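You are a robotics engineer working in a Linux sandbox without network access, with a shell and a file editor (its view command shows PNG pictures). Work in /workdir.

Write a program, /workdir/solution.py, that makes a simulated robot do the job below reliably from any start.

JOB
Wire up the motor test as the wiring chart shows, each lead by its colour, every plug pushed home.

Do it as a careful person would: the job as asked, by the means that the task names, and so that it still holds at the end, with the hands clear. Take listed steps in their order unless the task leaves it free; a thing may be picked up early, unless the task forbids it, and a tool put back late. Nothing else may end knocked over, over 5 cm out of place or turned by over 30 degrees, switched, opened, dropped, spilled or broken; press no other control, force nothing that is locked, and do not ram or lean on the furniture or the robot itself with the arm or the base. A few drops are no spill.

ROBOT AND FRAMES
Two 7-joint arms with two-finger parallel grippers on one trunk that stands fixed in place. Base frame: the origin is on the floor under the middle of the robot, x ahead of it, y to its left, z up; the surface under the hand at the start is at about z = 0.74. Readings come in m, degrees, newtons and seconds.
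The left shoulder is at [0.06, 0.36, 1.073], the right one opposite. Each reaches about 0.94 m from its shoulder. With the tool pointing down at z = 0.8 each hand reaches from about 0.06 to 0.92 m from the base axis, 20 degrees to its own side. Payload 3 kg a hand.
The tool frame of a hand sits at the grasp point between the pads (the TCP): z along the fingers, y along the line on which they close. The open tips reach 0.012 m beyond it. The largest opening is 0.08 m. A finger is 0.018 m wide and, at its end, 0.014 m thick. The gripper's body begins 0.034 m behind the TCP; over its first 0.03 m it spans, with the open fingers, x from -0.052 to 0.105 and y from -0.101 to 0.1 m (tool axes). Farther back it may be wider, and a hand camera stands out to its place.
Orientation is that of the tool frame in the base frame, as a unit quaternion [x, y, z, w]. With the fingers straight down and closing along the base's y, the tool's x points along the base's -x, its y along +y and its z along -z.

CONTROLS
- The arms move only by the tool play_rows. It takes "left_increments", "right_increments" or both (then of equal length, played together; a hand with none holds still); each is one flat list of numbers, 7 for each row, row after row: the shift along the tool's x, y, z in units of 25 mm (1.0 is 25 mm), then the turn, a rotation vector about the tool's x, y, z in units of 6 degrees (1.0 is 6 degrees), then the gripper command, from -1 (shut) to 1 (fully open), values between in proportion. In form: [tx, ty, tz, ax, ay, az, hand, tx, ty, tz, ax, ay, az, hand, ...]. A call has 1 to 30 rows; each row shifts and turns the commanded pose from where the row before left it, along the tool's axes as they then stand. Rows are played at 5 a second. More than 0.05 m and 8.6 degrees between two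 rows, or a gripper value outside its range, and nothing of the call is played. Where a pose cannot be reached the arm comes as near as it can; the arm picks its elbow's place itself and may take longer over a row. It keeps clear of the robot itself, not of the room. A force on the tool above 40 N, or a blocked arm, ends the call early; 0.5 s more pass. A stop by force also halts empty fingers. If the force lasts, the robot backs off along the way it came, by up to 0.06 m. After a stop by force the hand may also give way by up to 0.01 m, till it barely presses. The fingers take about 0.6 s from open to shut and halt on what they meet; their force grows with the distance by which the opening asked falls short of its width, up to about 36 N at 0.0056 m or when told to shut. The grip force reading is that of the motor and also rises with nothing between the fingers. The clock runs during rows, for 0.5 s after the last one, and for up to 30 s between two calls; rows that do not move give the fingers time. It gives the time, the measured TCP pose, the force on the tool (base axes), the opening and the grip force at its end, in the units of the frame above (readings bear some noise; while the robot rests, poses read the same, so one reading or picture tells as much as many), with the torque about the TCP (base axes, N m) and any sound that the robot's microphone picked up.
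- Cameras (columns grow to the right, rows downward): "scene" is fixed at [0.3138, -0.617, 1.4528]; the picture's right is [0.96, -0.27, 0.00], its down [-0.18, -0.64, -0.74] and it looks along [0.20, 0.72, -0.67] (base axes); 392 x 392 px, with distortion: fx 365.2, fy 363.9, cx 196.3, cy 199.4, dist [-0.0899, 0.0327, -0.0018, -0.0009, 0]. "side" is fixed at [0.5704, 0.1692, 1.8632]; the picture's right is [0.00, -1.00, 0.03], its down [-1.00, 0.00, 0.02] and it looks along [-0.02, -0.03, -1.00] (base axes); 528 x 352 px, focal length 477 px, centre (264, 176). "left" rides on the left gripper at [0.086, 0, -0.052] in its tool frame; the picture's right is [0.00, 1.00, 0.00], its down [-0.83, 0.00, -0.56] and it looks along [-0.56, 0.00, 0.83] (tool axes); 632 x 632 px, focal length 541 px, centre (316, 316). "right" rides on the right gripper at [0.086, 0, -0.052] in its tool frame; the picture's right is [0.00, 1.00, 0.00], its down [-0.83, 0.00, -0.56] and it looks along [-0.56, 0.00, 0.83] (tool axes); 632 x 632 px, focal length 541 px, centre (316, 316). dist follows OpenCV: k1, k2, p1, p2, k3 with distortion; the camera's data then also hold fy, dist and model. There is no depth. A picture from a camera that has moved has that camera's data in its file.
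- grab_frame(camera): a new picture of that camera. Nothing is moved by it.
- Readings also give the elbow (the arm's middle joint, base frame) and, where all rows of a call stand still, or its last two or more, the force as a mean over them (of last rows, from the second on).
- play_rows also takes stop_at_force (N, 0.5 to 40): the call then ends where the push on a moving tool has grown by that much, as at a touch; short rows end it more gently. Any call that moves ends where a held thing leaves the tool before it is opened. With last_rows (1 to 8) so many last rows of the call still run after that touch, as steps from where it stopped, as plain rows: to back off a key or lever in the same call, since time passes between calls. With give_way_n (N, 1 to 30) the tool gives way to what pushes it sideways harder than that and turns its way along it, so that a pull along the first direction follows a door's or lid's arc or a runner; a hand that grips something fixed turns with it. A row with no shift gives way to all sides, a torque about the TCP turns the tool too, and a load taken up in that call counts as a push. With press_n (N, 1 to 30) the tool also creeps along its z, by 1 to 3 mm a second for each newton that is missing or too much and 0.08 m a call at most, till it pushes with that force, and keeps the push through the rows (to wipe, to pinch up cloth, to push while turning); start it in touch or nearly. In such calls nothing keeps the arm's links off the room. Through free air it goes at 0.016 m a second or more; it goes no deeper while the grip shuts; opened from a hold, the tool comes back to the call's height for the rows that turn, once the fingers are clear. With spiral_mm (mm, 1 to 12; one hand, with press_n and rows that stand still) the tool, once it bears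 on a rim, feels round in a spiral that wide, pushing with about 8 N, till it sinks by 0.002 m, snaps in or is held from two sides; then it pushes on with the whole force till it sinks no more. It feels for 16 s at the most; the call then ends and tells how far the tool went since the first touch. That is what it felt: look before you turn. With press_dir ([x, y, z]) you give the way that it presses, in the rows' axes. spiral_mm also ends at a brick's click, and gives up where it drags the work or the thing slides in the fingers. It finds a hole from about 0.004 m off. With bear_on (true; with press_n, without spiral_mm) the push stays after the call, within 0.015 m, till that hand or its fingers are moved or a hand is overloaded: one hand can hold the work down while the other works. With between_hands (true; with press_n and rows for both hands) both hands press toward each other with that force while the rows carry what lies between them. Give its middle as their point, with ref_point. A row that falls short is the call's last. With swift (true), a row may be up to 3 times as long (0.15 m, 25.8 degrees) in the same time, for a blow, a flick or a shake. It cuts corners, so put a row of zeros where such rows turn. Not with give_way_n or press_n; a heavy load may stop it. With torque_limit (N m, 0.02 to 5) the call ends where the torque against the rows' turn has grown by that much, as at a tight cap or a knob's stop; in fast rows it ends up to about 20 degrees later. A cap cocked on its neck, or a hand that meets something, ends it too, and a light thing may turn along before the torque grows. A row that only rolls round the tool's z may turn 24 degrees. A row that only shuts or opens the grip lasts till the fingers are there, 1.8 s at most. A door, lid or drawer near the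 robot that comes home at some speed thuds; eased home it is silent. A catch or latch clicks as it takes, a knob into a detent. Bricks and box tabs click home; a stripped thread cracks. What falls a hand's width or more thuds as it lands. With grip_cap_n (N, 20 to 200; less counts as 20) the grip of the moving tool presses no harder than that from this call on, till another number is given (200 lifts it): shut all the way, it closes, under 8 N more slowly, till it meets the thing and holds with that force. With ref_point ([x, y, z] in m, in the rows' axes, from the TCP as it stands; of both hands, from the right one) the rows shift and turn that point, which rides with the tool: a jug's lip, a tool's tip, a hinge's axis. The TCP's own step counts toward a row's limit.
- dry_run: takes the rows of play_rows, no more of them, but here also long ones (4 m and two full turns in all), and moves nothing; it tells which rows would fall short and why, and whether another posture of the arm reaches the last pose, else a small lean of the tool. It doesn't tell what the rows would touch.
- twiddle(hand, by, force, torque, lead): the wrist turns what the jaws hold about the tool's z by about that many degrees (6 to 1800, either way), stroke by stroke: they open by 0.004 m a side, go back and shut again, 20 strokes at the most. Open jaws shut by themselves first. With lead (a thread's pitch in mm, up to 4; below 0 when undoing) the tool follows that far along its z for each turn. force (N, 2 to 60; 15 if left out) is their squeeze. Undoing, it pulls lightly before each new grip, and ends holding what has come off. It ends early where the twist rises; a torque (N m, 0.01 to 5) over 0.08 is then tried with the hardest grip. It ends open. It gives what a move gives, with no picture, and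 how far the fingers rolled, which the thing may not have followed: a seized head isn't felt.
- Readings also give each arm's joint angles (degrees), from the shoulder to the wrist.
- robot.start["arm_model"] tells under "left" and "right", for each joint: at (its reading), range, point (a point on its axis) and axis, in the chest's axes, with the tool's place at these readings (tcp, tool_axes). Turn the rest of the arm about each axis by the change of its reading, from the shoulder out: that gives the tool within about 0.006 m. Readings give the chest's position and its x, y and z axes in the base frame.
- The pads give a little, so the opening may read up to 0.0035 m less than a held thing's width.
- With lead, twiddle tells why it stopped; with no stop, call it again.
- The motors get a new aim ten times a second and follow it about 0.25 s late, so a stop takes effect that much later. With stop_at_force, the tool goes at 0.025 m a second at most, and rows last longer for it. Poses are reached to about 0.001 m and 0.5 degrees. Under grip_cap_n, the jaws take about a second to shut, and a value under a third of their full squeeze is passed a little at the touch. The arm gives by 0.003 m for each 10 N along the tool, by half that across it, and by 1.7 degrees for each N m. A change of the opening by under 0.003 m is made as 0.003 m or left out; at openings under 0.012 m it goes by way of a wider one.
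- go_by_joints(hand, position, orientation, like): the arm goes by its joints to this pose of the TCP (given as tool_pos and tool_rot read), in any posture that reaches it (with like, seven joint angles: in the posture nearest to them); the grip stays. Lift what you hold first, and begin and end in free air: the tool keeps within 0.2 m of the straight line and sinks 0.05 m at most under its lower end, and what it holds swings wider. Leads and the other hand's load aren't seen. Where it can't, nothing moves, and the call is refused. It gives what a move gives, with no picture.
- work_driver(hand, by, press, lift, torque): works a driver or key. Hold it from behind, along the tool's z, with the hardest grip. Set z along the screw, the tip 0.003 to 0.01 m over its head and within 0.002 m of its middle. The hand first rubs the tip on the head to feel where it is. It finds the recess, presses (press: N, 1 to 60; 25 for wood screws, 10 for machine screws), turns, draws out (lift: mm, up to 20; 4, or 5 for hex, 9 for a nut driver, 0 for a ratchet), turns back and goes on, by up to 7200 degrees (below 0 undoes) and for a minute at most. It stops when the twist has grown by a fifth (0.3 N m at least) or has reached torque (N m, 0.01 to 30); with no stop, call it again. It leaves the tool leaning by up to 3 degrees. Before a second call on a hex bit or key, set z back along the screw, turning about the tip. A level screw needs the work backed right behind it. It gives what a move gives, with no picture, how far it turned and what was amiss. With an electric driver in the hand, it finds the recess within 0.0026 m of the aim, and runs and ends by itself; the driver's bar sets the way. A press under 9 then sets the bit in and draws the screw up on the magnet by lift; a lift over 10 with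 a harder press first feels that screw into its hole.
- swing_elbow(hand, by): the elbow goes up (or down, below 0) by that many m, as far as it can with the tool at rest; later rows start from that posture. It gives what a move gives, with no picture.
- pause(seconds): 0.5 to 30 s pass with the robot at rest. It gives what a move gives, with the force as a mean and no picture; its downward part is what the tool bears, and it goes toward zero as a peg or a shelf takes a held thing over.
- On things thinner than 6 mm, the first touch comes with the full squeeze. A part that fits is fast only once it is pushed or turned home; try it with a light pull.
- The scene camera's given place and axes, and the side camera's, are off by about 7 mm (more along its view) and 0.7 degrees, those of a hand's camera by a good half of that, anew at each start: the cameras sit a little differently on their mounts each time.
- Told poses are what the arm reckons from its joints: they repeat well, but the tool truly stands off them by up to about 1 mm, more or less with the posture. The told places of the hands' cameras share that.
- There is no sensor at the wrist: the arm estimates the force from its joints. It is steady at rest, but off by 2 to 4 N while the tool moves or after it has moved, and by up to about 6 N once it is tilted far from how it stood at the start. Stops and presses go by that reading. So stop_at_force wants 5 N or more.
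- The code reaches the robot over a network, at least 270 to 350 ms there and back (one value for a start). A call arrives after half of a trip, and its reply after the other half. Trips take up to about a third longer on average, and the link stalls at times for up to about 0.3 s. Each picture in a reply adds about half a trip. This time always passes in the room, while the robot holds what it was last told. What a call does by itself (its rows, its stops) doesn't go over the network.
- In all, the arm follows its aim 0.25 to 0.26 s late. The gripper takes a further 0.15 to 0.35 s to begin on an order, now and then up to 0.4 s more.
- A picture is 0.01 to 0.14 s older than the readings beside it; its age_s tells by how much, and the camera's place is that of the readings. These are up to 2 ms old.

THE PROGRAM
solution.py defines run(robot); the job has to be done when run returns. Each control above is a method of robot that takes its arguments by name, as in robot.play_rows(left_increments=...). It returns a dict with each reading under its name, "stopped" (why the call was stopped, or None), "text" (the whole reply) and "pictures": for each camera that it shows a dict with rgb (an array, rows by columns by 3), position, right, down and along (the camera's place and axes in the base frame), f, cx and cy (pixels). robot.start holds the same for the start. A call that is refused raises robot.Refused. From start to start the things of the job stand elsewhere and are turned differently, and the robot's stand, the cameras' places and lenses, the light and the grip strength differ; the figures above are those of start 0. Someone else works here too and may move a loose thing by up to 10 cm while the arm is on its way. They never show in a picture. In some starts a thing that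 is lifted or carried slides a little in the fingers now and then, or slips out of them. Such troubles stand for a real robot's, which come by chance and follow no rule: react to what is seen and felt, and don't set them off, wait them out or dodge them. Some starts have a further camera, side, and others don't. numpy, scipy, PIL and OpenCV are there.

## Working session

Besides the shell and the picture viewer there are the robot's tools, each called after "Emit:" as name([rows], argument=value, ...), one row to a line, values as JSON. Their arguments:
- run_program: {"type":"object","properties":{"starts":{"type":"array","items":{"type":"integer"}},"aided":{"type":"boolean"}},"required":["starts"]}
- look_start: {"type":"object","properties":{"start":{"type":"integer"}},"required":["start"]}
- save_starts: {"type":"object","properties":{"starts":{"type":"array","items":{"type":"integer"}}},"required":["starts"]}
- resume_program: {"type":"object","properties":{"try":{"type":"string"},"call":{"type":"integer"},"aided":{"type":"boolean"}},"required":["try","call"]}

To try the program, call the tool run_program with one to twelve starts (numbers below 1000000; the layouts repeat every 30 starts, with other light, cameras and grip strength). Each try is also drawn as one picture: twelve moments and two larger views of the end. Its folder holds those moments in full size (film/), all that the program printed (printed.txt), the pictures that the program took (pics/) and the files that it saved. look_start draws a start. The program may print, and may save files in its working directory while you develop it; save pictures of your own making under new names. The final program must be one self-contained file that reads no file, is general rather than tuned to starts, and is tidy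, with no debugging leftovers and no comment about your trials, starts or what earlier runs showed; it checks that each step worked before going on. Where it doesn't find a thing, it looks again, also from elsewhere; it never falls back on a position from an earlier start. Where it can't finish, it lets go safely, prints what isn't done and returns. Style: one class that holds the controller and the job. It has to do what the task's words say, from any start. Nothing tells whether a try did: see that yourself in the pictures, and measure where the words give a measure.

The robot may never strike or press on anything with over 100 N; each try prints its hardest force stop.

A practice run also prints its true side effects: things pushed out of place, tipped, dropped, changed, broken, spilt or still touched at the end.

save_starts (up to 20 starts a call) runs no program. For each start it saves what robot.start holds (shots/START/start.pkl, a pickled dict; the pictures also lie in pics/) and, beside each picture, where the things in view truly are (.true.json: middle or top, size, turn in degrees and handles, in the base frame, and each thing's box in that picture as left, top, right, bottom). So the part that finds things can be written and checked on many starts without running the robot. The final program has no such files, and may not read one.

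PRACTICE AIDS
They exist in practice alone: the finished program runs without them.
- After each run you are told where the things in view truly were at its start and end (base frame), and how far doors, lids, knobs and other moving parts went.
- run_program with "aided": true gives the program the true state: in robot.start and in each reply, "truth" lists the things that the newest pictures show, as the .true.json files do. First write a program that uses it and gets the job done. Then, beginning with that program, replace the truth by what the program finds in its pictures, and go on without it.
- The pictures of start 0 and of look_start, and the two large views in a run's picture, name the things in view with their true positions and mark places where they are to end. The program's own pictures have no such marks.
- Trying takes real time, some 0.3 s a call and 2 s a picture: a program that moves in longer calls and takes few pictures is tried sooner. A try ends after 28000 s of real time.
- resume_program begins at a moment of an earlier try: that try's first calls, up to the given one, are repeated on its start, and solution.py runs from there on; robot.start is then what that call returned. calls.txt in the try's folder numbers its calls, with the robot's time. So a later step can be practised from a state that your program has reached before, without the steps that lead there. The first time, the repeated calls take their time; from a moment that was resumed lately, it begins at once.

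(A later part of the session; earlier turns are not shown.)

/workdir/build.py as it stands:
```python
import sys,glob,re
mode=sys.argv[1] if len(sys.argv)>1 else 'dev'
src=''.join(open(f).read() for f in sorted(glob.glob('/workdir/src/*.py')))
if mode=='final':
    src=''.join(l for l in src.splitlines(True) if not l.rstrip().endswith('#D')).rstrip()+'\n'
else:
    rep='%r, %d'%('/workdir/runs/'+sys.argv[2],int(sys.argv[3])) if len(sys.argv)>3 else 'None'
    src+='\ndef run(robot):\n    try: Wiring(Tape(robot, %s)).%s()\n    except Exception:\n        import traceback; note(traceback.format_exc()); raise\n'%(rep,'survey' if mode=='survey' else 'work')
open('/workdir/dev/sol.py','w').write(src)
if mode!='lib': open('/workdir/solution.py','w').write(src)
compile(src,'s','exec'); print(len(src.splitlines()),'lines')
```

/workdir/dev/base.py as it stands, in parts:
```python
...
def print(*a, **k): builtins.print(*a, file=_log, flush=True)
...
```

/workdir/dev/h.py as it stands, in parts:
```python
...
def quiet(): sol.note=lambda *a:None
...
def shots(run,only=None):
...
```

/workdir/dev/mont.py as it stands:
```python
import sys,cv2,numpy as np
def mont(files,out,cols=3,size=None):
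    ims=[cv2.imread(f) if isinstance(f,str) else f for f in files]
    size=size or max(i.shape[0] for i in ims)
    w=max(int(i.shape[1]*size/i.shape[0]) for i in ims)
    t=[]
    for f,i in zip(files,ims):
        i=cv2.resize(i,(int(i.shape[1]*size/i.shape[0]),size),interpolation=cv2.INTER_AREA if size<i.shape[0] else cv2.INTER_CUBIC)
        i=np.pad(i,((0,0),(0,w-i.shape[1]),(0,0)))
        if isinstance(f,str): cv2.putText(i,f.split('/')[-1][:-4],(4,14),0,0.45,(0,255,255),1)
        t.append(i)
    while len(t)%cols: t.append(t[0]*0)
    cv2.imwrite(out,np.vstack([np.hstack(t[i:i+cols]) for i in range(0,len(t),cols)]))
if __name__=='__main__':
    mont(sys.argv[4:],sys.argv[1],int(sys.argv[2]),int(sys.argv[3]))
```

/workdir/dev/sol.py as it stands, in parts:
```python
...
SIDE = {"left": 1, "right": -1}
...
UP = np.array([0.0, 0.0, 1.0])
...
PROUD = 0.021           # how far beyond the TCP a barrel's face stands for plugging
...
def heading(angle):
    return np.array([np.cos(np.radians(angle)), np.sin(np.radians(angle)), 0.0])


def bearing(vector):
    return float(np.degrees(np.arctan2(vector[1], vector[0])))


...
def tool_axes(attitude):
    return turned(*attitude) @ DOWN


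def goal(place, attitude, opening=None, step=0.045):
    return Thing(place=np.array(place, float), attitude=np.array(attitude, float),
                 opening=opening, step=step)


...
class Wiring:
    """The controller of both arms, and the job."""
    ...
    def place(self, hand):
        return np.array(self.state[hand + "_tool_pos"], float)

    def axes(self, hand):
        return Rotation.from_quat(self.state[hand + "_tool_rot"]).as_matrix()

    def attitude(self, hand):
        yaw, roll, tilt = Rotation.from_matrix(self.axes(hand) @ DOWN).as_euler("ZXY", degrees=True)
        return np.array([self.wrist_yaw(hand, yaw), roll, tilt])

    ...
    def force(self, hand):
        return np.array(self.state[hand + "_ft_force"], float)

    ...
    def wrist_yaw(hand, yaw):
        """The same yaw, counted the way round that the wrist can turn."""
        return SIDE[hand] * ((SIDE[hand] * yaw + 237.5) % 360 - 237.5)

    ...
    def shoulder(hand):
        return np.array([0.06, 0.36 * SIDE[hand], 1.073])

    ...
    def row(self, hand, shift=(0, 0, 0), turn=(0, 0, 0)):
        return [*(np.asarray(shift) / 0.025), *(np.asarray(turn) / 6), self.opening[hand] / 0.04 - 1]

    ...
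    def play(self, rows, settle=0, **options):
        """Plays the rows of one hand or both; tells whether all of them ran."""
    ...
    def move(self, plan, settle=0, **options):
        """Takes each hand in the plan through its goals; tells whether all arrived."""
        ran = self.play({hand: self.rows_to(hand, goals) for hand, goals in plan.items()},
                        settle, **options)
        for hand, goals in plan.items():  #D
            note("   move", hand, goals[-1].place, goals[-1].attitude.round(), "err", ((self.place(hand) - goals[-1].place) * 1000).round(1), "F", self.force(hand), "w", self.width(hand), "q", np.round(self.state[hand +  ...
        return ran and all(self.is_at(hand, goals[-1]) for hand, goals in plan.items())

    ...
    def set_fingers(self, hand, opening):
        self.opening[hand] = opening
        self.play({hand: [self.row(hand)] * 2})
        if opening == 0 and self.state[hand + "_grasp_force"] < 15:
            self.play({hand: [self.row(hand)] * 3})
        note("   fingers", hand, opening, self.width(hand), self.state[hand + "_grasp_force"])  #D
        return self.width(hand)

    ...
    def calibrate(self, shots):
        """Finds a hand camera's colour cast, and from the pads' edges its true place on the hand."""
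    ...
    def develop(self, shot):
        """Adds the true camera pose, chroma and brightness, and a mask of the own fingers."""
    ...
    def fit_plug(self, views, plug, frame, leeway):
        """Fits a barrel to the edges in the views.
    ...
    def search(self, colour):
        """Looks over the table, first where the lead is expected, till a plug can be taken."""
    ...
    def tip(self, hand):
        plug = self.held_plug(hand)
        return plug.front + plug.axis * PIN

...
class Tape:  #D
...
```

View /workdir/v/a.png

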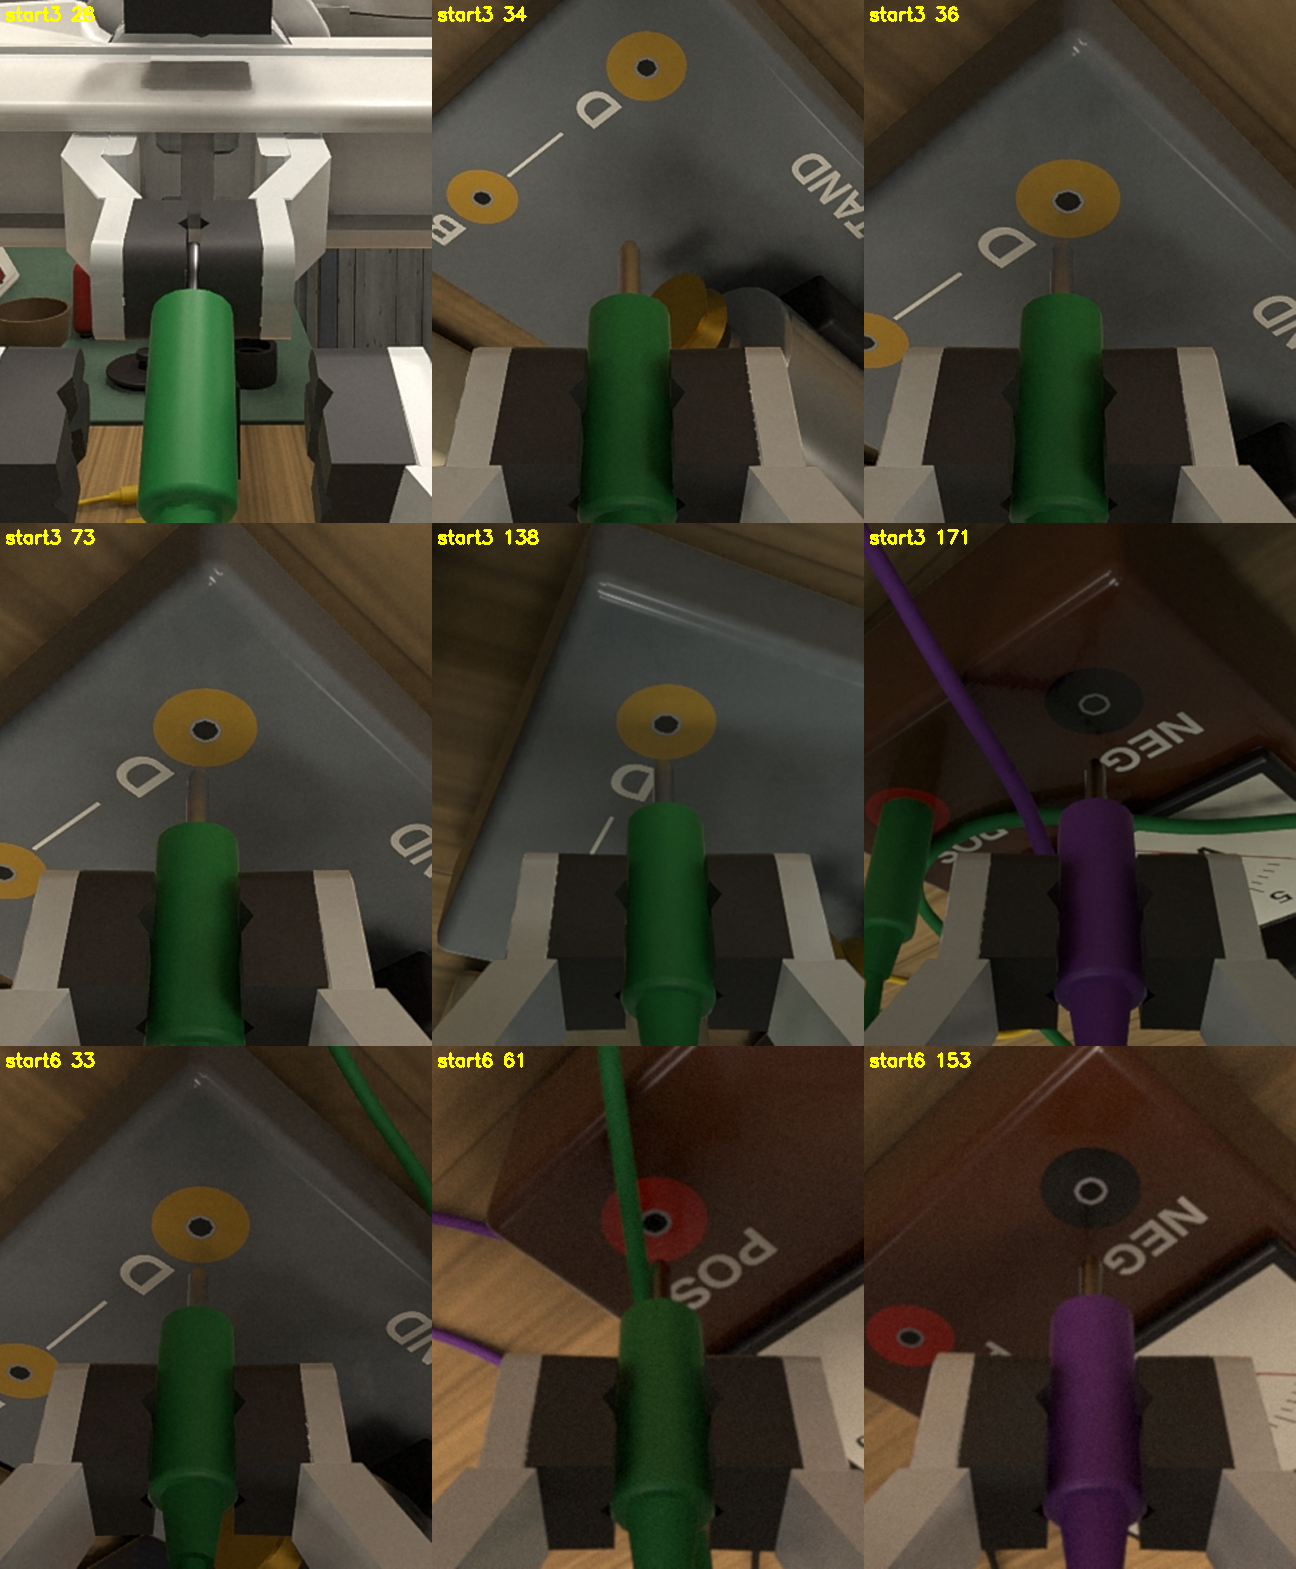

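```bash
cd /workdir && grep 'move\|=====' runs/014_start0/log.txt | sed -E 's/ err.* q / q /' | cut -c1-140 | awk '{k=$4" "$5$6$7; if (k!=last[$4]) print; last[$4]=k}' | head -130
```

```text
  1    3    move left [0.5746 0.47   1.1541] [ 0.  0. 22.] q [ -8   8  -2  93  -3 100 -11]
  1    3    move right [ 0.5746 -0.36    1.1541] [ 0.  0. 22.] q [ 13   6 -14  96   1 100  -1]
  4    7    move left [0.6346 0.24   1.1541] [ 0.  0. 22.] q [  5  21   7  75   2 105  12]
  4    7    move right [ 0.6346 -0.1     1.1541] [ 0.  0. 22.] q [ 23  32  -4  59  10 110  22]
  7   12    move left [0.3542 0.2    1.1171] [0. 0. 3.] q [ 12 -40  13 147  10  75  20]
  7   12    move right [ 0.3542 -0.14    1.1171] [0. 0. 3.] q [ 33 -32   2 143   3  72  34]
 10   22    move left [0.6076 0.1347 1.1944] [-12.   0. -12.] q [  9  -2  14 106  -2  64  11]
 10   22    move right [ 0.42 -0.46  1.1 ] [-0. -0.  3.] q [ 17 -35 -28 143 -16  72  -1]
 11   22 ===== green ['stand D', 'voltmeter POS']
 12   34    move left [0.4258 0.1919 0.8552] [-26.   0.   0.] q [ 10   2  14 156  -1  22   0]
 14   36    move left [0.4429 0.2287 0.771 ] [-25.   0.   0.] q [ 10  19   6 153 -12   9   3]
 15   38    move left [0.4429 0.2287 0.755 ] [-25.   0.   0.] q [ 12  22   4 152 -13   7   4]
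 18   48    move left [ 0.3132 -0.0378  1.22  ] [-58.   0.   0.] q [ 21 -20  31 115  10  82  -9]
 20   53    move left [0.4778 0.0369 1.0194] [90.  0. 35.] q [  5  -5  27 137  54  40  82]
 20   53    move right [ 0.4778 -0.1885  1.0772] [ 90.   0. -75.] q [ 86 -79 -84 152  -7  33 -78]
 22   56    move right [0.4788 0.0091 1.0274] [ 90.   0. -67.] q [124 -65 -92 145  -7   4 -72]
 25   63    move left [0.4791 0.0386 1.0058] [ 90.   0. 133.] q [ -8  38  23 132 105 116  11]
 29   68    move right [ 0.4784 -0.048   1.0487] [ 90.   0. -69.] q [112 -68 -87 149  -7  11 -72]
 30   73    move left [0.5338 0.0587 0.8689] [45.  0.  1.] q [ 22  20  10 125  -4  35  80]
 30   73    move right [ 0.42 -0.46  1.1 ] [ 90.  -0. -69.] q [ 54 -83 -78 138  -9  80 -83]
 32   76    move left [0.5324 0.0598 0.822 ] [45.  0.  1.] q [ 24  26   8 125  -6  30  81]
 34   77    move left [0.5321 0.0597 0.8128] [45.  0.  0.] q [ 24  27   8 125  -6  29  82]
 39   88    move left [0.533 0.06  0.97 ] [45.  0.  0.] q [ 24   9   9 123  -2  48  79]
 39   88 ===== green ['voltmeter POS']
 40   91    move right [ 0.3116 -0.08    1.07  ] [ 0.  0. 15.] q [ 37 -23   6 141  12  74  38]
 40   91    move left [0.42 0.46 1.1 ] [45.  0. -0.] q [  2 -33 -15 146  -9  68  38]
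 42   95    move right [ 0.2617 -0.1036  0.8552] [39.  0.  0.] q [ 46  -8   8 169   4  19  10]
 44   97    move right [ 0.2621 -0.1033  0.771 ] [38.  0.  0.] q [ 48  13   2 166  -8   1  18]
 47  106    move right [0.44   0.0848 1.0195] [-90.   0.  35.] q [ 39   3   8 130  51  30  96]
 47  106    move left [0.44   0.3094 1.0772] [-90.   0. -75.] q [ 64 -84 -82 152  -7  54 -82]
 49  108    move left [0.4408 0.1153 1.023 ] [-90.   0. -74.] q [ 96 -76 -90 159  -9  15 -80]
 52  116    move right [0.4409 0.0836 1.0049] [-90.   0. 126.] q [ 27  32   6 132 128 114  14]
 54  117    move right [0.4417 0.0833 1.0066] [-90.   0. 122.] q [ 27  29   5 133 127 110  15]
 58  123    move left [0.4421 0.1765 1.036 ] [-90.   0. -77.] q [ 83 -80 -90 159  -8  28 -83]
 59  127    move right [ 0.4976 -0.0719  0.8872] [-45.   0.  -1.] q [ 41  13  -7 133   0  34  78]
 59  127    move left [0.42 0.46 1.1 ] [-90.   0. -77.] q [ 54 -82 -82 137  -2  79 -87]
 61  130    move right [ 0.4974 -0.0719  0.8407] [-45.   0.  -3.] q [ 44  19 -10 133   1  28  79]
 63  132    move right [ 0.4975 -0.0712  0.8306] [-45.   0.  -5.] q [ 46  20 -11 133  -1  26  82]
 69  142    move right [ 0.4984 -0.0709  0.97  ] [-45.  -0.  -5.] q [ 47   4 -12 131  -6  45  83]
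 69  142 ===== purple ['stand C', 'voltmeter NEG']
 70  146    move right [ 0.5405 -0.2417  0.8552] [6. 0. 0.] q [ 33  14 -18 138   9  29   1]
 72  148    move right [ 0.5408 -0.2414  0.7711] [7. 0. 0.] q [ 30  27 -13 136  19  19  -7]
 76  160    move right [0.2962 0.076  1.22  ] [62.  0.  0.] q [ 55 -13   6 111   1  82  -1]
 78  166    move right [0.4581 0.0034 1.0195] [-90.   0.  35.] q [ 39  -4  -1 137  52  34  88]
 78  166    move left [0.4581 0.2288 1.0772] [-90.   0. -75.] q [ 76 -78 -81 155  -1  39 -84]
 80  168    move left [0.4578 0.0341 1.0261] [-90.   0. -74.] q [114 -73 -91 152   0   4 -84]
 83  175    move right [0.4579 0.0022 1.0083] [-90.   0. 126.] q [ 31  29  -9 137 123 123  17]
 85  177    move right [0.4578 0.0029 1.0075] [-90.   0. 122.] q [ 31  28 -10 137 122 120  18]
 89  182    move left [0.4576 0.0944 1.036 ] [-90.   0. -78.] q [101 -78 -90 156  -1  13 -86]
 90  186    move right [ 0.5138 -0.0194  0.8851] [-45.   0.   0.] q [ 60  20 -23 123  12  39  73]
 90  186    move left [0.42 0.46 1.1 ] [-90.  -0. -78.] q [ 54 -82 -82 137  -2  79 -88]
 92  188    move right [ 0.5128 -0.0184  0.8385] [-45.   0.  -1.] q [ 58  26 -21 123  15  33  72]
 94  190    move right [ 0.5128 -0.0181  0.8292] [-45.   0.  -2.] q [ 59  27 -21 123  14  32  73]
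 99  200    move right [ 0.5128 -0.0186  0.97  ] [-45.   0.  -3.] q [ 63  11 -26 122   3  48  80]
 99  200 ===== purple ['stand C']
100  204    move left [0.2916 0.12   1.07  ] [ 0.  0. 15.] q [ 51 -32  -9 148   6  75  42]
100  204    move right [ 0.42 -0.46  1.1 ] [-45.   0.  -3.] q [ 35 -46 -41 146 -32  73  57]
102  208    move left [0.3289 0.1323 0.8552] [-42.   0.   0.] q [ 57  -5 -18 165  -5  20   1]
104  210    move left [0.3286 0.1321 0.7711] [-42.   0.   0.] q [ 50  15  -5 161  21   4 -17]
105  212    move left [0.3286 0.1321 0.7551] [-42.   0.   0.] q [ 47  19  -1 160  23   0 -18]
107  219    move left [ 0.44   -0.0434  1.0188] [90.  0. 35.] q [ 63  -2 -19 136  52  31  92]
107  219    move right [ 0.44   -0.267   1.0772] [ 90.   0. -75.] q [ 69 -89 -84 155 -15  48 -74]
109  221    move right [ 0.4409 -0.0724  1.0246] [ 90.   0. -73.] q [105 -75 -92 157 -14   9 -74]
112  228    move left [ 0.4407 -0.0408  1.0063] [ 90.   0. 127.] q [ 49  32 -20 137 135 127  20]
114  230    move left [ 0.4411 -0.04    1.0066] [ 90.   0. 123.] q [ 49  30 -22 138 133 123  21]
118  235    move right [ 0.4411 -0.1316  1.0331] [ 90.   0. -79.] q [ 92 -84 -93 159 -15  19 -79]
119  241    move left [0.5347 0.2516 0.8681] [-15.   0.   2.] q [ 69  20 -54 137  27  36 -21]
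119  241    move right [ 0.42 -0.46  1.1 ] [ 90.  -0. -80.] q [ 54 -82 -83 137   0  79 -89]
121  243    move left [0.5333 0.2499 0.8203] [-15.   0.   1.] q [ 62  25 -44 138  37  29 -28]
123  245    move left [0.5329 0.2504 0.8116] [-15.   0.  -1.] q [ 59  26 -41 138  40  26 -31]
129  256    move left [0.5337 0.2502 0.97  ] [-15.   0.  -1.] q [ 80  -7 -67 138  -9  44   4]
130  259    move left [0.42 0.46 1.1 ] [-15.  -0.  -1.] q [ 43 -52 -48 144 -36  78   1]
```

```bash
cd /workdir && cat > dev/t5.py <<'E'
from h import *
quiet()
import re
for run in ('014_start0','014_start3','014_start6'):
    w=Wiring(Tape(None,'/workdir/runs/'+run,9999)); ss=shots(run)
    w.cameras={h:w.calibrate([s for s in ss[:6] if s.hand==h]) for h in SIDE}
    log=open('/workdir/runs/%s/log.txt'%run).read().splitlines()
    col=None; info={}
    for l in log:
        p=l.split()
        if len(p)>3 and p[2]=='=====': col=p[3]
        if len(p)>3 and p[2]=='held' and float(re.search(r'slant (\S+)',l).group(1))<45: info[int(p[0])]=col
    for s in ss:
        if s.n not in info: continue
        v=w.develop(s); c=info[s.n]
        tr=[t for t in s.truth or [] if t['name']==c+' plug' and np.linalg.norm(np.array(t['centre'])-s.tool)<0.04]
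        if tr:
            t=tr[0]; ax=heading(t['yaw']-90)*np.sin(np.radians(t['tilt']))-UP*np.cos(np.radians(t['tilt']))
            tf=(np.array(t['centre'])+ax*0.011-s.tool)@s.tool_axes*1000; la=ax@s.tool_axes
        else: tf=np.zeros(3)+np.nan; la=np.array([0,0,1.])
        hand_tilt=np.degrees(np.arccos(-s.tool_axes[2,2]))
        out=''
        for lee in (0.3,10):
            axis=s.tool_axes[:,2]; side=s.tool_axes[:,1]; frame=np.column_stack([axis,side,np.cross(axis,side)])
            f=w.fit_plug([v],Thing(colour=c,front=s.tool+axis*PROUD,axis=axis),frame,(2,1,1.5,lee,1))
            out+=' | %s sl %5.1f s %.2f f %.2f'%(((f.front-s.tool)@s.tool_axes*1000).round(1),np.degrees(np.arctan2(*(f.axis@s.tool_axes)[::2])),f.sides,f.face)
        print(run[4:],s.n,s.hand[0],c[:3],'w%.0f'%(s.width*1000),'ht %.0f'%hand_tilt,'T',tf.round(1),tr and tr[0]['tilt'],'sl %.0f'%np.degrees(np.arctan2(la[0],la[2])),out)
E
python3 dev/t5.py; cat runs/014_start3/printed.txt | tail -5
```

```text
start0 26 l gre w29 ht 133 T [-0.9  2.2 22.3] 133 sl 1  | [-1.5  0.9 22. ] sl  -0.1 s 0.96 f 1.00 | [-1.3  0.9 21.7] sl  -1.6 s 0.96 f 1.00
start0 31 l gre w11 ht 1 T [ 0.2  0.  23.6] 3 sl 2  | [-2.2  0.2 23.1] sl  -0.0 s 0.89 f 1.00 | [-2.2  0.2 23. ] sl  -1.0 s 0.86 f 1.00
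start0 33 l gre w11 ht 1 T [-0.1  0.1 23.5] 2 sl 1  | [-2.2 -0.  22.7] sl  -0.0 s 0.89 f 1.00 | [-2.2 -0.1 22.6] sl  -0.5 s 0.82 f 1.00
start0 53 r gre w29 ht 126 T [10.6  6.7  8.2] 125 sl 105  | [-0.3  2.1 22. ] sl  -0.1 s 0.96 f 1.00 | [ 0.6  2.1 20.8] sl  -4.5 s 0.93 f 1.00
start0 55 r gre w29 ht 122 T [8.8 4.8 8.5] 125 sl 109  | [-1.   0.4 22. ] sl   0.1 s 1.00 f 1.00 | [-1.1  0.4 22.4] sl   1.8 s 1.00 f 1.00
start0 60 r gre w11 ht 2 T [ 0.5 -0.5 23.9] 3 sl -1  | [-0.5  0.  23.1] sl   0.1 s 0.53 f 0.94 | [-1.   0.1 24. ] sl   4.5 s 0.68 f 1.00
start0 62 r gre w11 ht 3 T [ 0.1 -0.8 23.1] 1 sl 2  | [-0.8  0.1 21.9] sl   0.1 s 0.54 f 0.83 | [-1.2  0.1 22.7] sl   4.6 s 0.73 f 0.83
start0 84 r pur w30 ht 126 T [nan nan nan] [] sl 0  | [-4.1 -1.3 21.7] sl  -0.1 s 0.93 f 1.00 | [-3.7 -1.3 20.9] sl  -4.3 s 1.00 f 1.00
start0 86 r pur w30 ht 123 T [nan nan nan] [] sl 0  | [ 0.3  0.1 20.2] sl   0.0 s 0.93 f 1.00 | [ 0.3  0.1 20.3] sl   0.4 s 0.93 f 1.00
start0 91 r pur w11 ht 0 T [nan nan nan] [] sl 0  | [ 0.3 -0.2 21.4] sl   0.1 s 0.74 f 0.89 | [ 0.1 -0.2 21.9] sl   3.2 s 0.77 f 0.89
start0 93 r pur w11 ht 1 T [nan nan nan] [] sl 0  | [ 0.5 -0.5 20.8] sl   0.1 s 0.56 f 0.89 | [-0.  -0.6 21.7] sl   5.1 s 0.63 f 0.89
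start0 113 l pur w29 ht 127 T [nan nan nan] [] sl 0  | [-0.8  0.5 20.4] sl  -0.1 s 0.82 f 1.00 | [-0.4  0.5 19.6] sl  -4.0 s 0.82 f 1.00
start0 115 l pur w29 ht 123 T [nan nan nan] [] sl 0  | [ 0.2 -0.6 21.6] sl  -0.0 s 0.75 f 1.00 | [ 0.3 -0.6 21.3] sl  -1.8 s 0.82 f 1.00
start0 120 l pur w11 ht 2 T [nan nan nan] [] sl 0  | [ 0.1  0.  21.5] sl   0.1 s 0.43 f 1.00 | [-0.5  0.  22.4] sl   4.0 s 0.61 f 1.00
start0 122 l pur w11 ht 0 T [nan nan nan] [] sl 0  | [ 0.3  0.  21.4] sl   0.1 s 0.39 f 0.89 | [-0.2  0.  22.4] sl   5.4 s 0.57 f 0.89
start3 26 l gre w30 ht 125 T [ 1.4 -0.  21.7] 125 sl 0  | [ 0.2  0.8 21.5] sl  -0.1 s 0.93 f 1.00 | [ 0.5  0.7 20.8] sl  -4.1 s 0.93 f 1.00
start3 28 l gre w30 ht 121 T [ 1.3 -0.8 22.1] 125 sl 4  | [ 0.1 -0.4 21.5] sl  -0.0 s 0.89 f 1.00 | [ 0.1 -0.5 21.3] sl  -2.4 s 0.93 f 1.00
start3 34 l gre w11 ht 0 T [ 0.7 -0.2 21. ] 7 sl 7  | [-1.6  0.2 21.7] sl   0.0 s 0.64 f 0.94 | [-1.8  0.1 22.5] sl   7.0 s 0.86 f 1.00
start3 36 l gre w11 ht 1 T [-0.1 -0.1 21.2] 6 sl 7  | [-1.6  0.4 22.2] sl   0.0 s 0.56 f 1.00 | [-2.2  0.4 23.1] sl   3.7 s 0.85 f 1.00
start3 63 l gre w30 ht 125 T [ 5.7 10.1 15.7] 126 sl 49  | [-1.1  2.  22.8] sl  -0.1 s 0.96 f 1.00 | [-0.7  2.  22.1] sl  -3.5 s 1.00 f 1.00
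start3 65 l gre w30 ht 123 T [ 6.9  8.7 14. ] 126 sl 52  | [ 0.7  0.6 21. ] sl  -0.0 s 0.75 f 1.00 | [ 0.7  0.5 20.8] sl  -2.6 s 0.82 f 1.00
start3 71 l gre w11 ht 0 T [-1.6 -1.4 19.8] 7 sl 0  | [-3.   0.6 22.2] sl   0.0 s 0.82 f 0.94 | [-2.9  0.6 22.3] sl   2.4 s 0.75 f 1.00
start3 73 l gre w11 ht 0 T [-1.8 -1.5 20.1] 6 sl 0  | [-3.7  0.5 22.6] sl   0.0 s 0.79 f 1.00 | [-4.   0.5 22.8] sl  -0.5 s 0.79 f 1.00
start3 100 r gre w30 ht 125 T [9.5 5.3 9.2] 125 sl 104  | [-0.7  0.2 23.6] sl  -0.1 s 0.96 f 1.00 | [-0.6  0.1 23.2] sl  -1.5 s 0.96 f 1.00
start3 102 r gre w30 ht 124 T [11.2  5.   7.4] 125 sl 105  | [ 0.5  0.1 21.1] sl  -0.0 s 0.93 f 1.00 | [ 0.5  0.1 21.1] sl  -0.3 s 0.93 f 1.00
start3 107 r gre w11 ht 0 T [ 1.2 -1.  21.2] 2 sl -1  | [-0.3  0.2 21.4] sl   0.1 s 0.53 f 1.00 | [-0.8  0.2 22.3] sl   4.2 s 0.72 f 1.00
start3 109 r gre w11 ht 1 T [ 1.6 -0.7 21.5] 1 sl 0  | [ 0.3 -0.2 21. ] sl   0.1 s 0.60 f 1.00 | [-0.4 -0.2 22. ] sl   4.7 s 0.71 f 1.00
start3 129 r gre w30 ht 127 T [ 6.8  7.3 16. ] 127 sl 56  | [-0.8 -1.5 23.5] sl  -0.0 s 0.96 f 1.00 | [-0.5 -1.5 23.1] sl  -1.5 s 1.00 f 1.00
start3 131 r gre w30 ht 126 T [ 6.9  9.  13.5] 127 sl 57  | [-0.4  0.4 21.3] sl  -0.0 s 1.00 f 1.00 | [-0.3  0.4 21.1] sl  -0.9 s 1.00 f 1.00
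start3 136 r gre w11 ht 1 T [ 0.9 -0.4 21.2] 3 sl -1  | [-1.1  0.1 21.1] sl   0.0 s 0.75 f 1.00 | [-1.3  0.1 21.5] sl   2.0 s 0.77 f 1.00
start3 138 r gre w11 ht 0 T [ 0.7 -0.6 20.9] 1 sl 0  | [-0.9  0.  21.4] sl   0.0 s 0.75 f 1.00 | [-1.   0.  21.5] sl   1.0 s 0.75 f 1.00
start3 164 r pur w30 ht 125 T [nan nan nan] [] sl 0  | [-1.2  0.1 22.6] sl  -0.1 s 1.00 f 1.00 | [-1.   0.1 22.3] sl  -1.7 s 1.00 f 1.00
start3 169 r pur w11 ht 1 T [nan nan nan] [] sl 0  | [-2.1  0.6 23.4] sl   0.0 s 0.52 f 0.89 | [-2.4  0.6 23.9] sl   2.1 s 0.61 f 0.89
start3 171 r pur w11 ht 8 T [nan nan nan] [] sl 0  | [-0.8 -0.1 22.3] sl   0.1 s 0.48 f 1.00 | [-1.1 -0.1 22.8] sl   2.8 s 0.65 f 1.00
start3 198 l pur w30 ht 126 T [nan nan nan] [] sl 0  | [-0.3  1.2 19.7] sl   0.0 s 1.00 f 1.00 | [-1.9  1.2 20.6] sl  -5.2 s 1.00 f 1.00
start3 200 l pur w30 ht 122 T [nan nan nan] [] sl 0  | [ 1.1 -0.9 21.1] sl   0.0 s 0.96 f 1.00 | [ 1.1 -0.9 21.2] sl   1.5 s 1.00 f 1.00
start3 205 l pur w11 ht 0 T [nan nan nan] [] sl 0  | [ 0.5  0.3 21.1] sl   0.1 s 0.66 f 1.00 | [ 0.4  0.3 21.8] sl   6.0 s 0.77 f 1.00
start3 207 l pur w11 ht 1 T [nan nan nan] [] sl 0  | [ 0.5  0.4 22.5] sl   0.1 s 0.46 f 1.00 | [ 0.3  0.4 23.2] sl   5.3 s 0.66 f 0.94
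start3 234 l pur w30 ht 125 T [nan nan nan] [] sl 0  | [-1.2  0.2 22.5] sl  -0.1 s 0.86 f 1.00 | [-1.   0.2 21.8] sl  -5.9 s 0.89 f 1.00
start3 236 l pur w30 ht 120 T [nan nan nan] [] sl 0  | [-1.2 -0.4 21.7] sl  -0.0 s 0.93 f 1.00 | [-1.5 -0.4 21.8] sl  -1.4 s 0.89 f 1.00
start3 241 l pur w11 ht 1 T [nan nan nan] [] sl 0  | [-1.1  0.5 21.7] sl   0.0 s 0.88 f 1.00 | [-1.4  0.5 22.1] sl   1.8 s 0.85 f 1.00
start3 243 l pur w11 ht 1 T [nan nan nan] [] sl 0  | [-1.3  0.4 22. ] sl   0.0 s 0.85 f 1.00 | [-1.5  0.4 22.5] sl   2.6 s 0.85 f 1.00
start3 270 l pur w30 ht 125 T [nan nan nan] [] sl 0  | [-0.3  2.1 21.6] sl  -0.0 s 1.00 f 1.00 | [-0.4  2.1 21.5] sl  -2.2 s 1.00 f 1.00
start3 272 l pur w30 ht 123 T [nan nan nan] [] sl 0  | [ 0.4 -0.7 21.6] sl  -0.0 s 0.96 f 0.94 | [ 0.3 -0.8 21.6] sl  -2.1 s 0.89 f 1.00
start3 278 l pur w11 ht 0 T [nan nan nan] [] sl 0  | [-2.6  0.2 22.1] sl  -0.0 s 0.94 f 0.72 | [-2.4  0.2 21.9] sl  -0.6 s 0.94 f 0.72
start3 280 l pur w11 ht 2 T [nan nan nan] [] sl 0  | [-2.6  0.5 22. ] sl  -0.0 s 0.88 f 1.00 | [-3.3  0.5 22.5] sl  -1.3 s 0.88 f 1.00
start3 307 l pur w30 ht 124 T [nan nan nan] [] sl 0  | [ 0.2 -0.2 21.4] sl  -0.1 s 0.89 f 1.00 | [-0.  -0.2 21.2] sl  -4.3 s 0.96 f 1.00
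start3 309 l pur w30 ht 120 T [nan nan nan] [] sl 0  | [ 0.6 -0.4 21. ] sl   0.0 s 0.75 f 1.00 | [ 0.4 -0.4 21.2] sl   1.2 s 0.86 f 1.00
start3 314 l pur w11 ht 2 T [nan nan nan] [] sl 0  | [ 0.6  0.5 21.4] sl   0.1 s 0.75 f 1.00 | [ 0.4  0.5 22.1] sl   5.6 s 0.82 f 1.00
start3 316 l pur w11 ht 0 T [nan nan nan] [] sl 0  | [ 0.8  0.3 21.3] sl   0.1 s 0.70 f 1.00 | [ 0.7  0.3 21.9] sl   6.1 s 0.87 f 1.00
start6 26 l gre w30 ht 125 T [ 1.8 -0.7 21.7] 125 sl 1  | [ 0.2 -1.2 21.7] sl  -0.1 s 1.00 f 1.00 | [ 0.5 -1.2 21.3] sl  -2.3 s 1.00 f 1.00
start6 31 l gre w11 ht 2 T [ 1.1  0.3 22.1] 3 sl 1  | [ 0.1 -0.1 22. ] sl   0.1 s 0.61 f 1.00 | [-0.3 -0.1 22.7] sl   3.2 s 0.85 f 1.00
start6 33 l gre w11 ht 0 T [ 1.7 -0.3 22. ] 1 sl 1  | [-0.5 -0.3 22.6] sl   0.0 s 0.86 f 1.00 | [-0.8 -0.3 23.1] sl   3.0 s 0.92 f 1.00
start6 54 r gre w30 ht 126 T [11.3 -0.6  7. ] 125 sl 109  | [ 0.1  0.7 21.7] sl  -0.0 s 0.96 f 1.00 | [ 0.2  0.7 21.6] sl  -0.7 s 0.93 f 1.00
start6 59 r gre w11 ht 1 T [-0.3  0.3 21.8] 1 sl -2  | [-1.7 -0.2 23.2] sl  -0.0 s 0.56 f 0.89 | [-1.2 -0.2 22.5] sl  -1.5 s 0.61 f 0.88
start6 61 r gre w11 ht 2 T [-1.2 -0.2 21.4] 2 sl -4  | [-1.8 -0.4 22.7] sl   0.0 s 0.60 f 0.78 | [-2.  -0.4 23.1] sl   1.5 s 0.67 f 0.78
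start6 146 r pur w30 ht 125 T [nan nan nan] [] sl 0  | [-0.7  0.3 21.8] sl  -0.0 s 0.96 f 1.00 | [-0.6  0.3 21.6] sl  -1.1 s 0.96 f 1.00
start6 151 r pur w11 ht 1 T [nan nan nan] [] sl 0  | [-1.5 -0.3 23.3] sl   0.0 s 0.48 f 1.00 | [-1.5 -0.3 23.5] sl   0.8 s 0.43 f 1.00
start6 153 r pur w11 ht 1 T [nan nan nan] [] sl 0  | [-0.3 -0.6 23.1] sl   0.0 s 0.59 f 1.00 | [-0.7 -0.5 24. ] sl   4.9 s 0.68 f 1.00
start6 181 r pur w30 ht 126 T [nan nan nan] [] sl 0  | [-0.1 -0.  23.2] sl  -0.0 s 0.86 f 1.00 | [ 0.2 -0.  22.6] sl  -2.9 s 0.92 f 1.00
start6 186 r pur w11 ht 2 T [nan nan nan] [] sl 0  | [-1.6 -0.4 23.5] sl   0.0 s 0.57 f 1.00 | [-1.3 -0.4 23.1] sl  -1.5 s 0.65 f 1.00
start6 188 r pur w11 ht 2 T [nan nan nan] [] sl 0  | [-0.7 -0.7 23.2] sl   0.0 s 0.55 f 0.94 | [-0.6 -0.5 23.3] sl   3.0 s 0.70 f 0.94
start6 258 r pur w30 ht 125 T [nan nan nan] [] sl 0  | [-0.4  1.2 22.3] sl  -0.1 s 0.86 f 1.00 | [ 0.1  1.2 21.5] sl  -3.7 s 0.86 f 1.00
start6 260 r pur w30 ht 122 T [nan nan nan] [] sl 0  | [ 0.  -0.7 22.3] sl   0.1 s 0.99 f 1.00 | [-0.2 -0.7 22.8] sl   2.6 s 0.99 f 1.00
start6 266 r pur w11 ht 0 T [nan nan nan] [] sl 0  | [-1.8  0.  21.1] sl  -0.0 s 0.71 f 1.00 | [-1.8  0.  21. ] sl   0.1 s 0.70 f 1.00
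start6 268 r pur w11 ht 1 T [nan nan nan] [] sl 0  | [-0.3 -0.4 20.5] sl   0.0 s 0.65 f 1.00 | [-0.6 -0.4 21. ] sl   2.9 s 0.75 f 1.00
not plugged: ['supply NEG', 'stand A', 'supply POS', 'switch IN', 'switch OUT', 'ammeter POS', 'ammeter NEG', 'stand B', 'voltmeter NEG']
```

```bash
cd /workdir && python3 build.py lib && cat dev/sol.py > solution.py && cat >> solution.py <<'E'

def run(robot):
    w=Wiring(robot); h='right'; w.opening[h]=0
    w.held[h]=Thing(colour='purple',front=np.array([-0.0008,0,0.0223]),axis=np.array([0,0,1.]))
    def show(t,h=h):
        s=w.state; print(t,'clock',s.get('clock'),w.place(h),w.attitude(h).round(1),'F',w.force(h),'T',s[h+'_ft_torque'],'q',np.round(s[h+'_joint angles']),'el',s[h+'_elbow'],s.get('heard'),s['stopped'])
    show('start')
    for turn in (4,-8,-4,-4):
        way=[float(v) for v in -UP@w.axes(h)]
        held=w.held[h]; ref=[float(v) for v in held.front+held.axis*0.009]
        w.play({h:[w.row(h,turn=(0,turn/2,0))]*2+[w.row(h)]*4},press_n=28,press_dir=way,ref_point=ref)
        show('wiggle %d'%turn); print(w.tip(h))
        if 'snap' in str(w.state.get('heard')): break
    w.play({h:[w.row(h)]*4},press_n=5,press_dir=way); show('relax')
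    w.set_fingers(h,0.024); show('open')
    w.move({h:[goal(w.place(h)+UP*0.03,w.attitude(h),step=0.015),goal([*w.place(h)[:2],1.0],w.attitude(h))]}); show('up')
    w.state=robot.swing_elbow(hand=h,by=0.1); show('swing'); print(w.state['text'][:300])
    for hand,p,yaw in (('left',[0.42,0.46,1.1],0),('left',[0.35,0.3,1.0],170),('left',[0.5,0.2,1.0],-30),('right',[0.42,-0.46,1.1],0),('right',[0.3,-0.03,1.0],185)):
        show('before',hand)
        p=np.array(p); az=-SIDE[hand]*bearing(p-w.shoulder(hand))
        try:
            w.state=robot.go_by_joints(hand=hand,position=list(p),orientation=list(Rotation.from_matrix(tool_axes((yaw,0,0))).as_quat()),like=[az,-15,0,135,0,55,az+SIDE[hand]*w.wrist_yaw(hand,yaw)])
        except robot.Refused as e: print('refused',e)
        show('joints',hand)
    print(w.state['text'])
    h='right'
    w.move({h:[goal([0.3,-0.03,0.8],(185,0,0))]}); show('down')
    w.move({h:[goal([0.3,-0.03,0.9],(185,0,0)),goal([0.44,0.127,1.02],(-90,0,35))]}); show('turn')
    w.state=robot.swing_elbow(hand=h,by=0.1); show('swing')
    w.move({h:[goal([0.44,0.125,1.007],(-90,0,125))]}); show('turn2')
    w.move({h:[goal([0.468,0,0.89],(-45,0,0))]}); show('over')
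    w.state=robot.swing_elbow(hand=h,by=0.1); show('swing')
E
```

```text
1212 lines
```

Emit:
resume_program(try="014_start3", call=177, aided=true)

```text
start 3: the program ran to its end; ended at 399 s after 20 calls; force stops 0; side effects: none; picture: runs/015_start3/film.png
truly, at the start (base frame, m): red lead middle [0.737, 0.339, 0.743]; red plug middle [0.604, 0.328, 0.746], turned -81.0 degrees; red plug middle [0.612, 0.289, 0.746], turned -77.0 degrees; yellow lead middle [0.63, -0.406, 0.742]; yellow plug middle [0.496, -0.414, 0.746], turned -78.0 degrees; yellow plug middle [0.504, -0.453, 0.746], turned -78.0 degrees; blue lead middle [0.654, 0.375, 0.743]; blue plug middle [0.519, 0.394, 0.746], turned -90.0 degrees; blue plug middle [0.524, 0.354, 0.746], turned -88.0 degrees; black lead middle [0.579, -0.244, 0.742]; black plug middle [0.447, -0.278, 0.746], turned -51.0 degrees; black plug middle [0.472, -0.309, 0.746], turned -51.0 degrees; green lead middle [0.614, 0.198, 0.742]; green plug middle [0.491, 0.234, 0.746], turned -109.0 degrees; green plug middle [0.477, 0.195, 0.746], turned -109.0 degrees; purple lead middle [0.739, -0.331, 0.742]
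truly, at the end (base frame, m): red lead middle [0.737, 0.339, 0.743]; red plug middle [0.604, 0.328, 0.746], turned -81.0 degrees; red plug middle [0.612, 0.289, 0.746], turned -77.0 degrees; yellow lead middle [0.63, -0.406, 0.742]; yellow plug middle [0.496, -0.414, 0.746], turned -78.0 degrees; yellow plug middle [0.504, -0.453, 0.746], turned -78.0 degrees; blue lead middle [0.654, 0.375, 0.743]; blue plug middle [0.519, 0.394, 0.746], turned -90.0 degrees; blue plug middle [0.524, 0.354, 0.746], turned -88.0 degrees; black lead middle [0.579, -0.244, 0.742]; black plug middle [0.447, -0.278, 0.746], turned -51.0 degrees; black plug middle [0.472, -0.309, 0.746], turned -51.0 degrees; green lead middle [0.559, -0.159, 0.816]; green plug middle [0.519, -0.193, 0.801], turned -7.0 degrees; green plug middle [0.524, -0.059, 0.783], turned 21.0 degrees; purple lead middle [0.451, -0.089, 0.773]
334  0.9983] [-45.1  -0.  -12.6] F [-0.5 -0.7 -0.3] T [-0.07, -0.28, -0.24] q [ 137.    8. -108.  134.   -6.   45.   78.] el [0.1, -0.29, 1.39] None None
joints clock 383.5 [ 0.4195 -0.46    1.1006] [-0.2  0.1  0.1] F [-1.7  0.2 -2. ] T [0.12, -0.44, -0.25] q [-15. -32.  -0. 146.  -0.  67. -15.] el [-0.0371, -0.334, 1.3839] None None
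before clock 383.5 [ 0.4195 -0.46    1.1006] [-0.2  0.1  0.1] F [-1.7  0.2 -2. ] T [0.12, -0.44, -0.25] q [-15. -32.  -0. 146.  -0.  67. -15.] el [-0.0371, -0.334, 1.3839] None None
joints clock 387.4 [ 0.2997 -0.0299  1.0002] [185.2   0.    0.3] F [ 0.8 -1.5 -0.5] T [0.39, 0.11, -0.07] q [  64.  -19.  -10.  150.   -5.   49. -128.] el [0.0609, -0.39, 1.3981] None None
clock: 387.4
left_tool_pos: [0.5, 0.2005, 1.0008]
left_tool_rot: [0.259, 0.966, 0.001, 0.0]
left_ft_force: [-1.8, 1.4, 2.2]
left_ft_torque: [-0.17, -0.15, -0.03]
left_opening: 0.0262
left_grasp_force: 0.1
left_joint angles: [24.7, -8.3, -4.7, 139.3, -1.1, 48.9, -9.2]
left_elbow: [0.0947, 0.3508, 1.3979]
right_tool_pos: [0.2997, -0.0299, 1.0002]
right_tool_rot: [0.999, 0.045, 0.003, 0.0]
right_ft_force: [0.8, -1.5, -0.5]
right_ft_torque: [0.39, 0.11, -0.07]
right_opening: 0.0243
right_grasp_force: 0.0
right_joint angles: [63.9, -19.1, -9.8, 150.1, -4.6, 48.6, -127.6]
right_elbow: [0.0609, -0.39, 1.3981]
chest position: [0.0002, 0.0, 1.0732]
chest axes: [[1.0, 0.0, -0.0001], [0.0, 1.0, 0.0], [0.0001, 0.0, 1.0]]
down clock 389.2 [ 0.299  -0.0299  0.8005] [184.7   0.1  -0.6] F [ 0.  -1.2  1. ] T [0.11, -0.15, -0.09] q [  62.   13.   -7.  153.    8.   14. -137.] el [0.139, -0.2301, 1.362] None None
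turn clock 394.3 [0.3484 0.0242 0.9423] [89.  -0.3 11.9] F [-2.5 -0.9 -0.2] T [-0.15, -0.43, -0.1] q [ 58.   4.  -3. 132.  -8.  54. -28.] el [0.1192, -0.274, 1.3819] None None
swing clock 395.4 [0.3484 0.0242 0.9423] [89.  -0.3 11.9] F [-2.4 -0.8 -0.1] T [-0.14, -0.4, -0.07] q [ 58.   4.  -3. 132.  -8.  54. -28.] el [0.1192, -0.274, 1.3819] None None
turn2 clock 396.5 [0.3484 0.0242 0.9423] [89.  -0.3 11.9] F [-2.4 -0.9 -0.1] T [-0.12, -0.42, -0.07] q [ 58.   4.  -3. 132.  -8.  54. -28.] el [0.1192, -0.274, 1.3819] None None
over clock 397.6 [0.3484 0.0242 0.9423] [89.  -0.3 11.9] F [-2.5 -1.  -0.2] T [-0.13, -0.42, -0.08] q [ 58.   4.  -3. 132.  -8.  54. -28.] el [0.1192, -0.274, 1.3819] None None
swing clock 398.8 [0.3484 0.0242 0.9423] [89.  -0.3 11.9] F [-2.4 -0.7  0. ] T [-0.15, -0.41, -0.08] q [ 58.   4.  -3. 132.  -8.  54. -28.] el [0.1192, -0.274, 1.3819] None None
```

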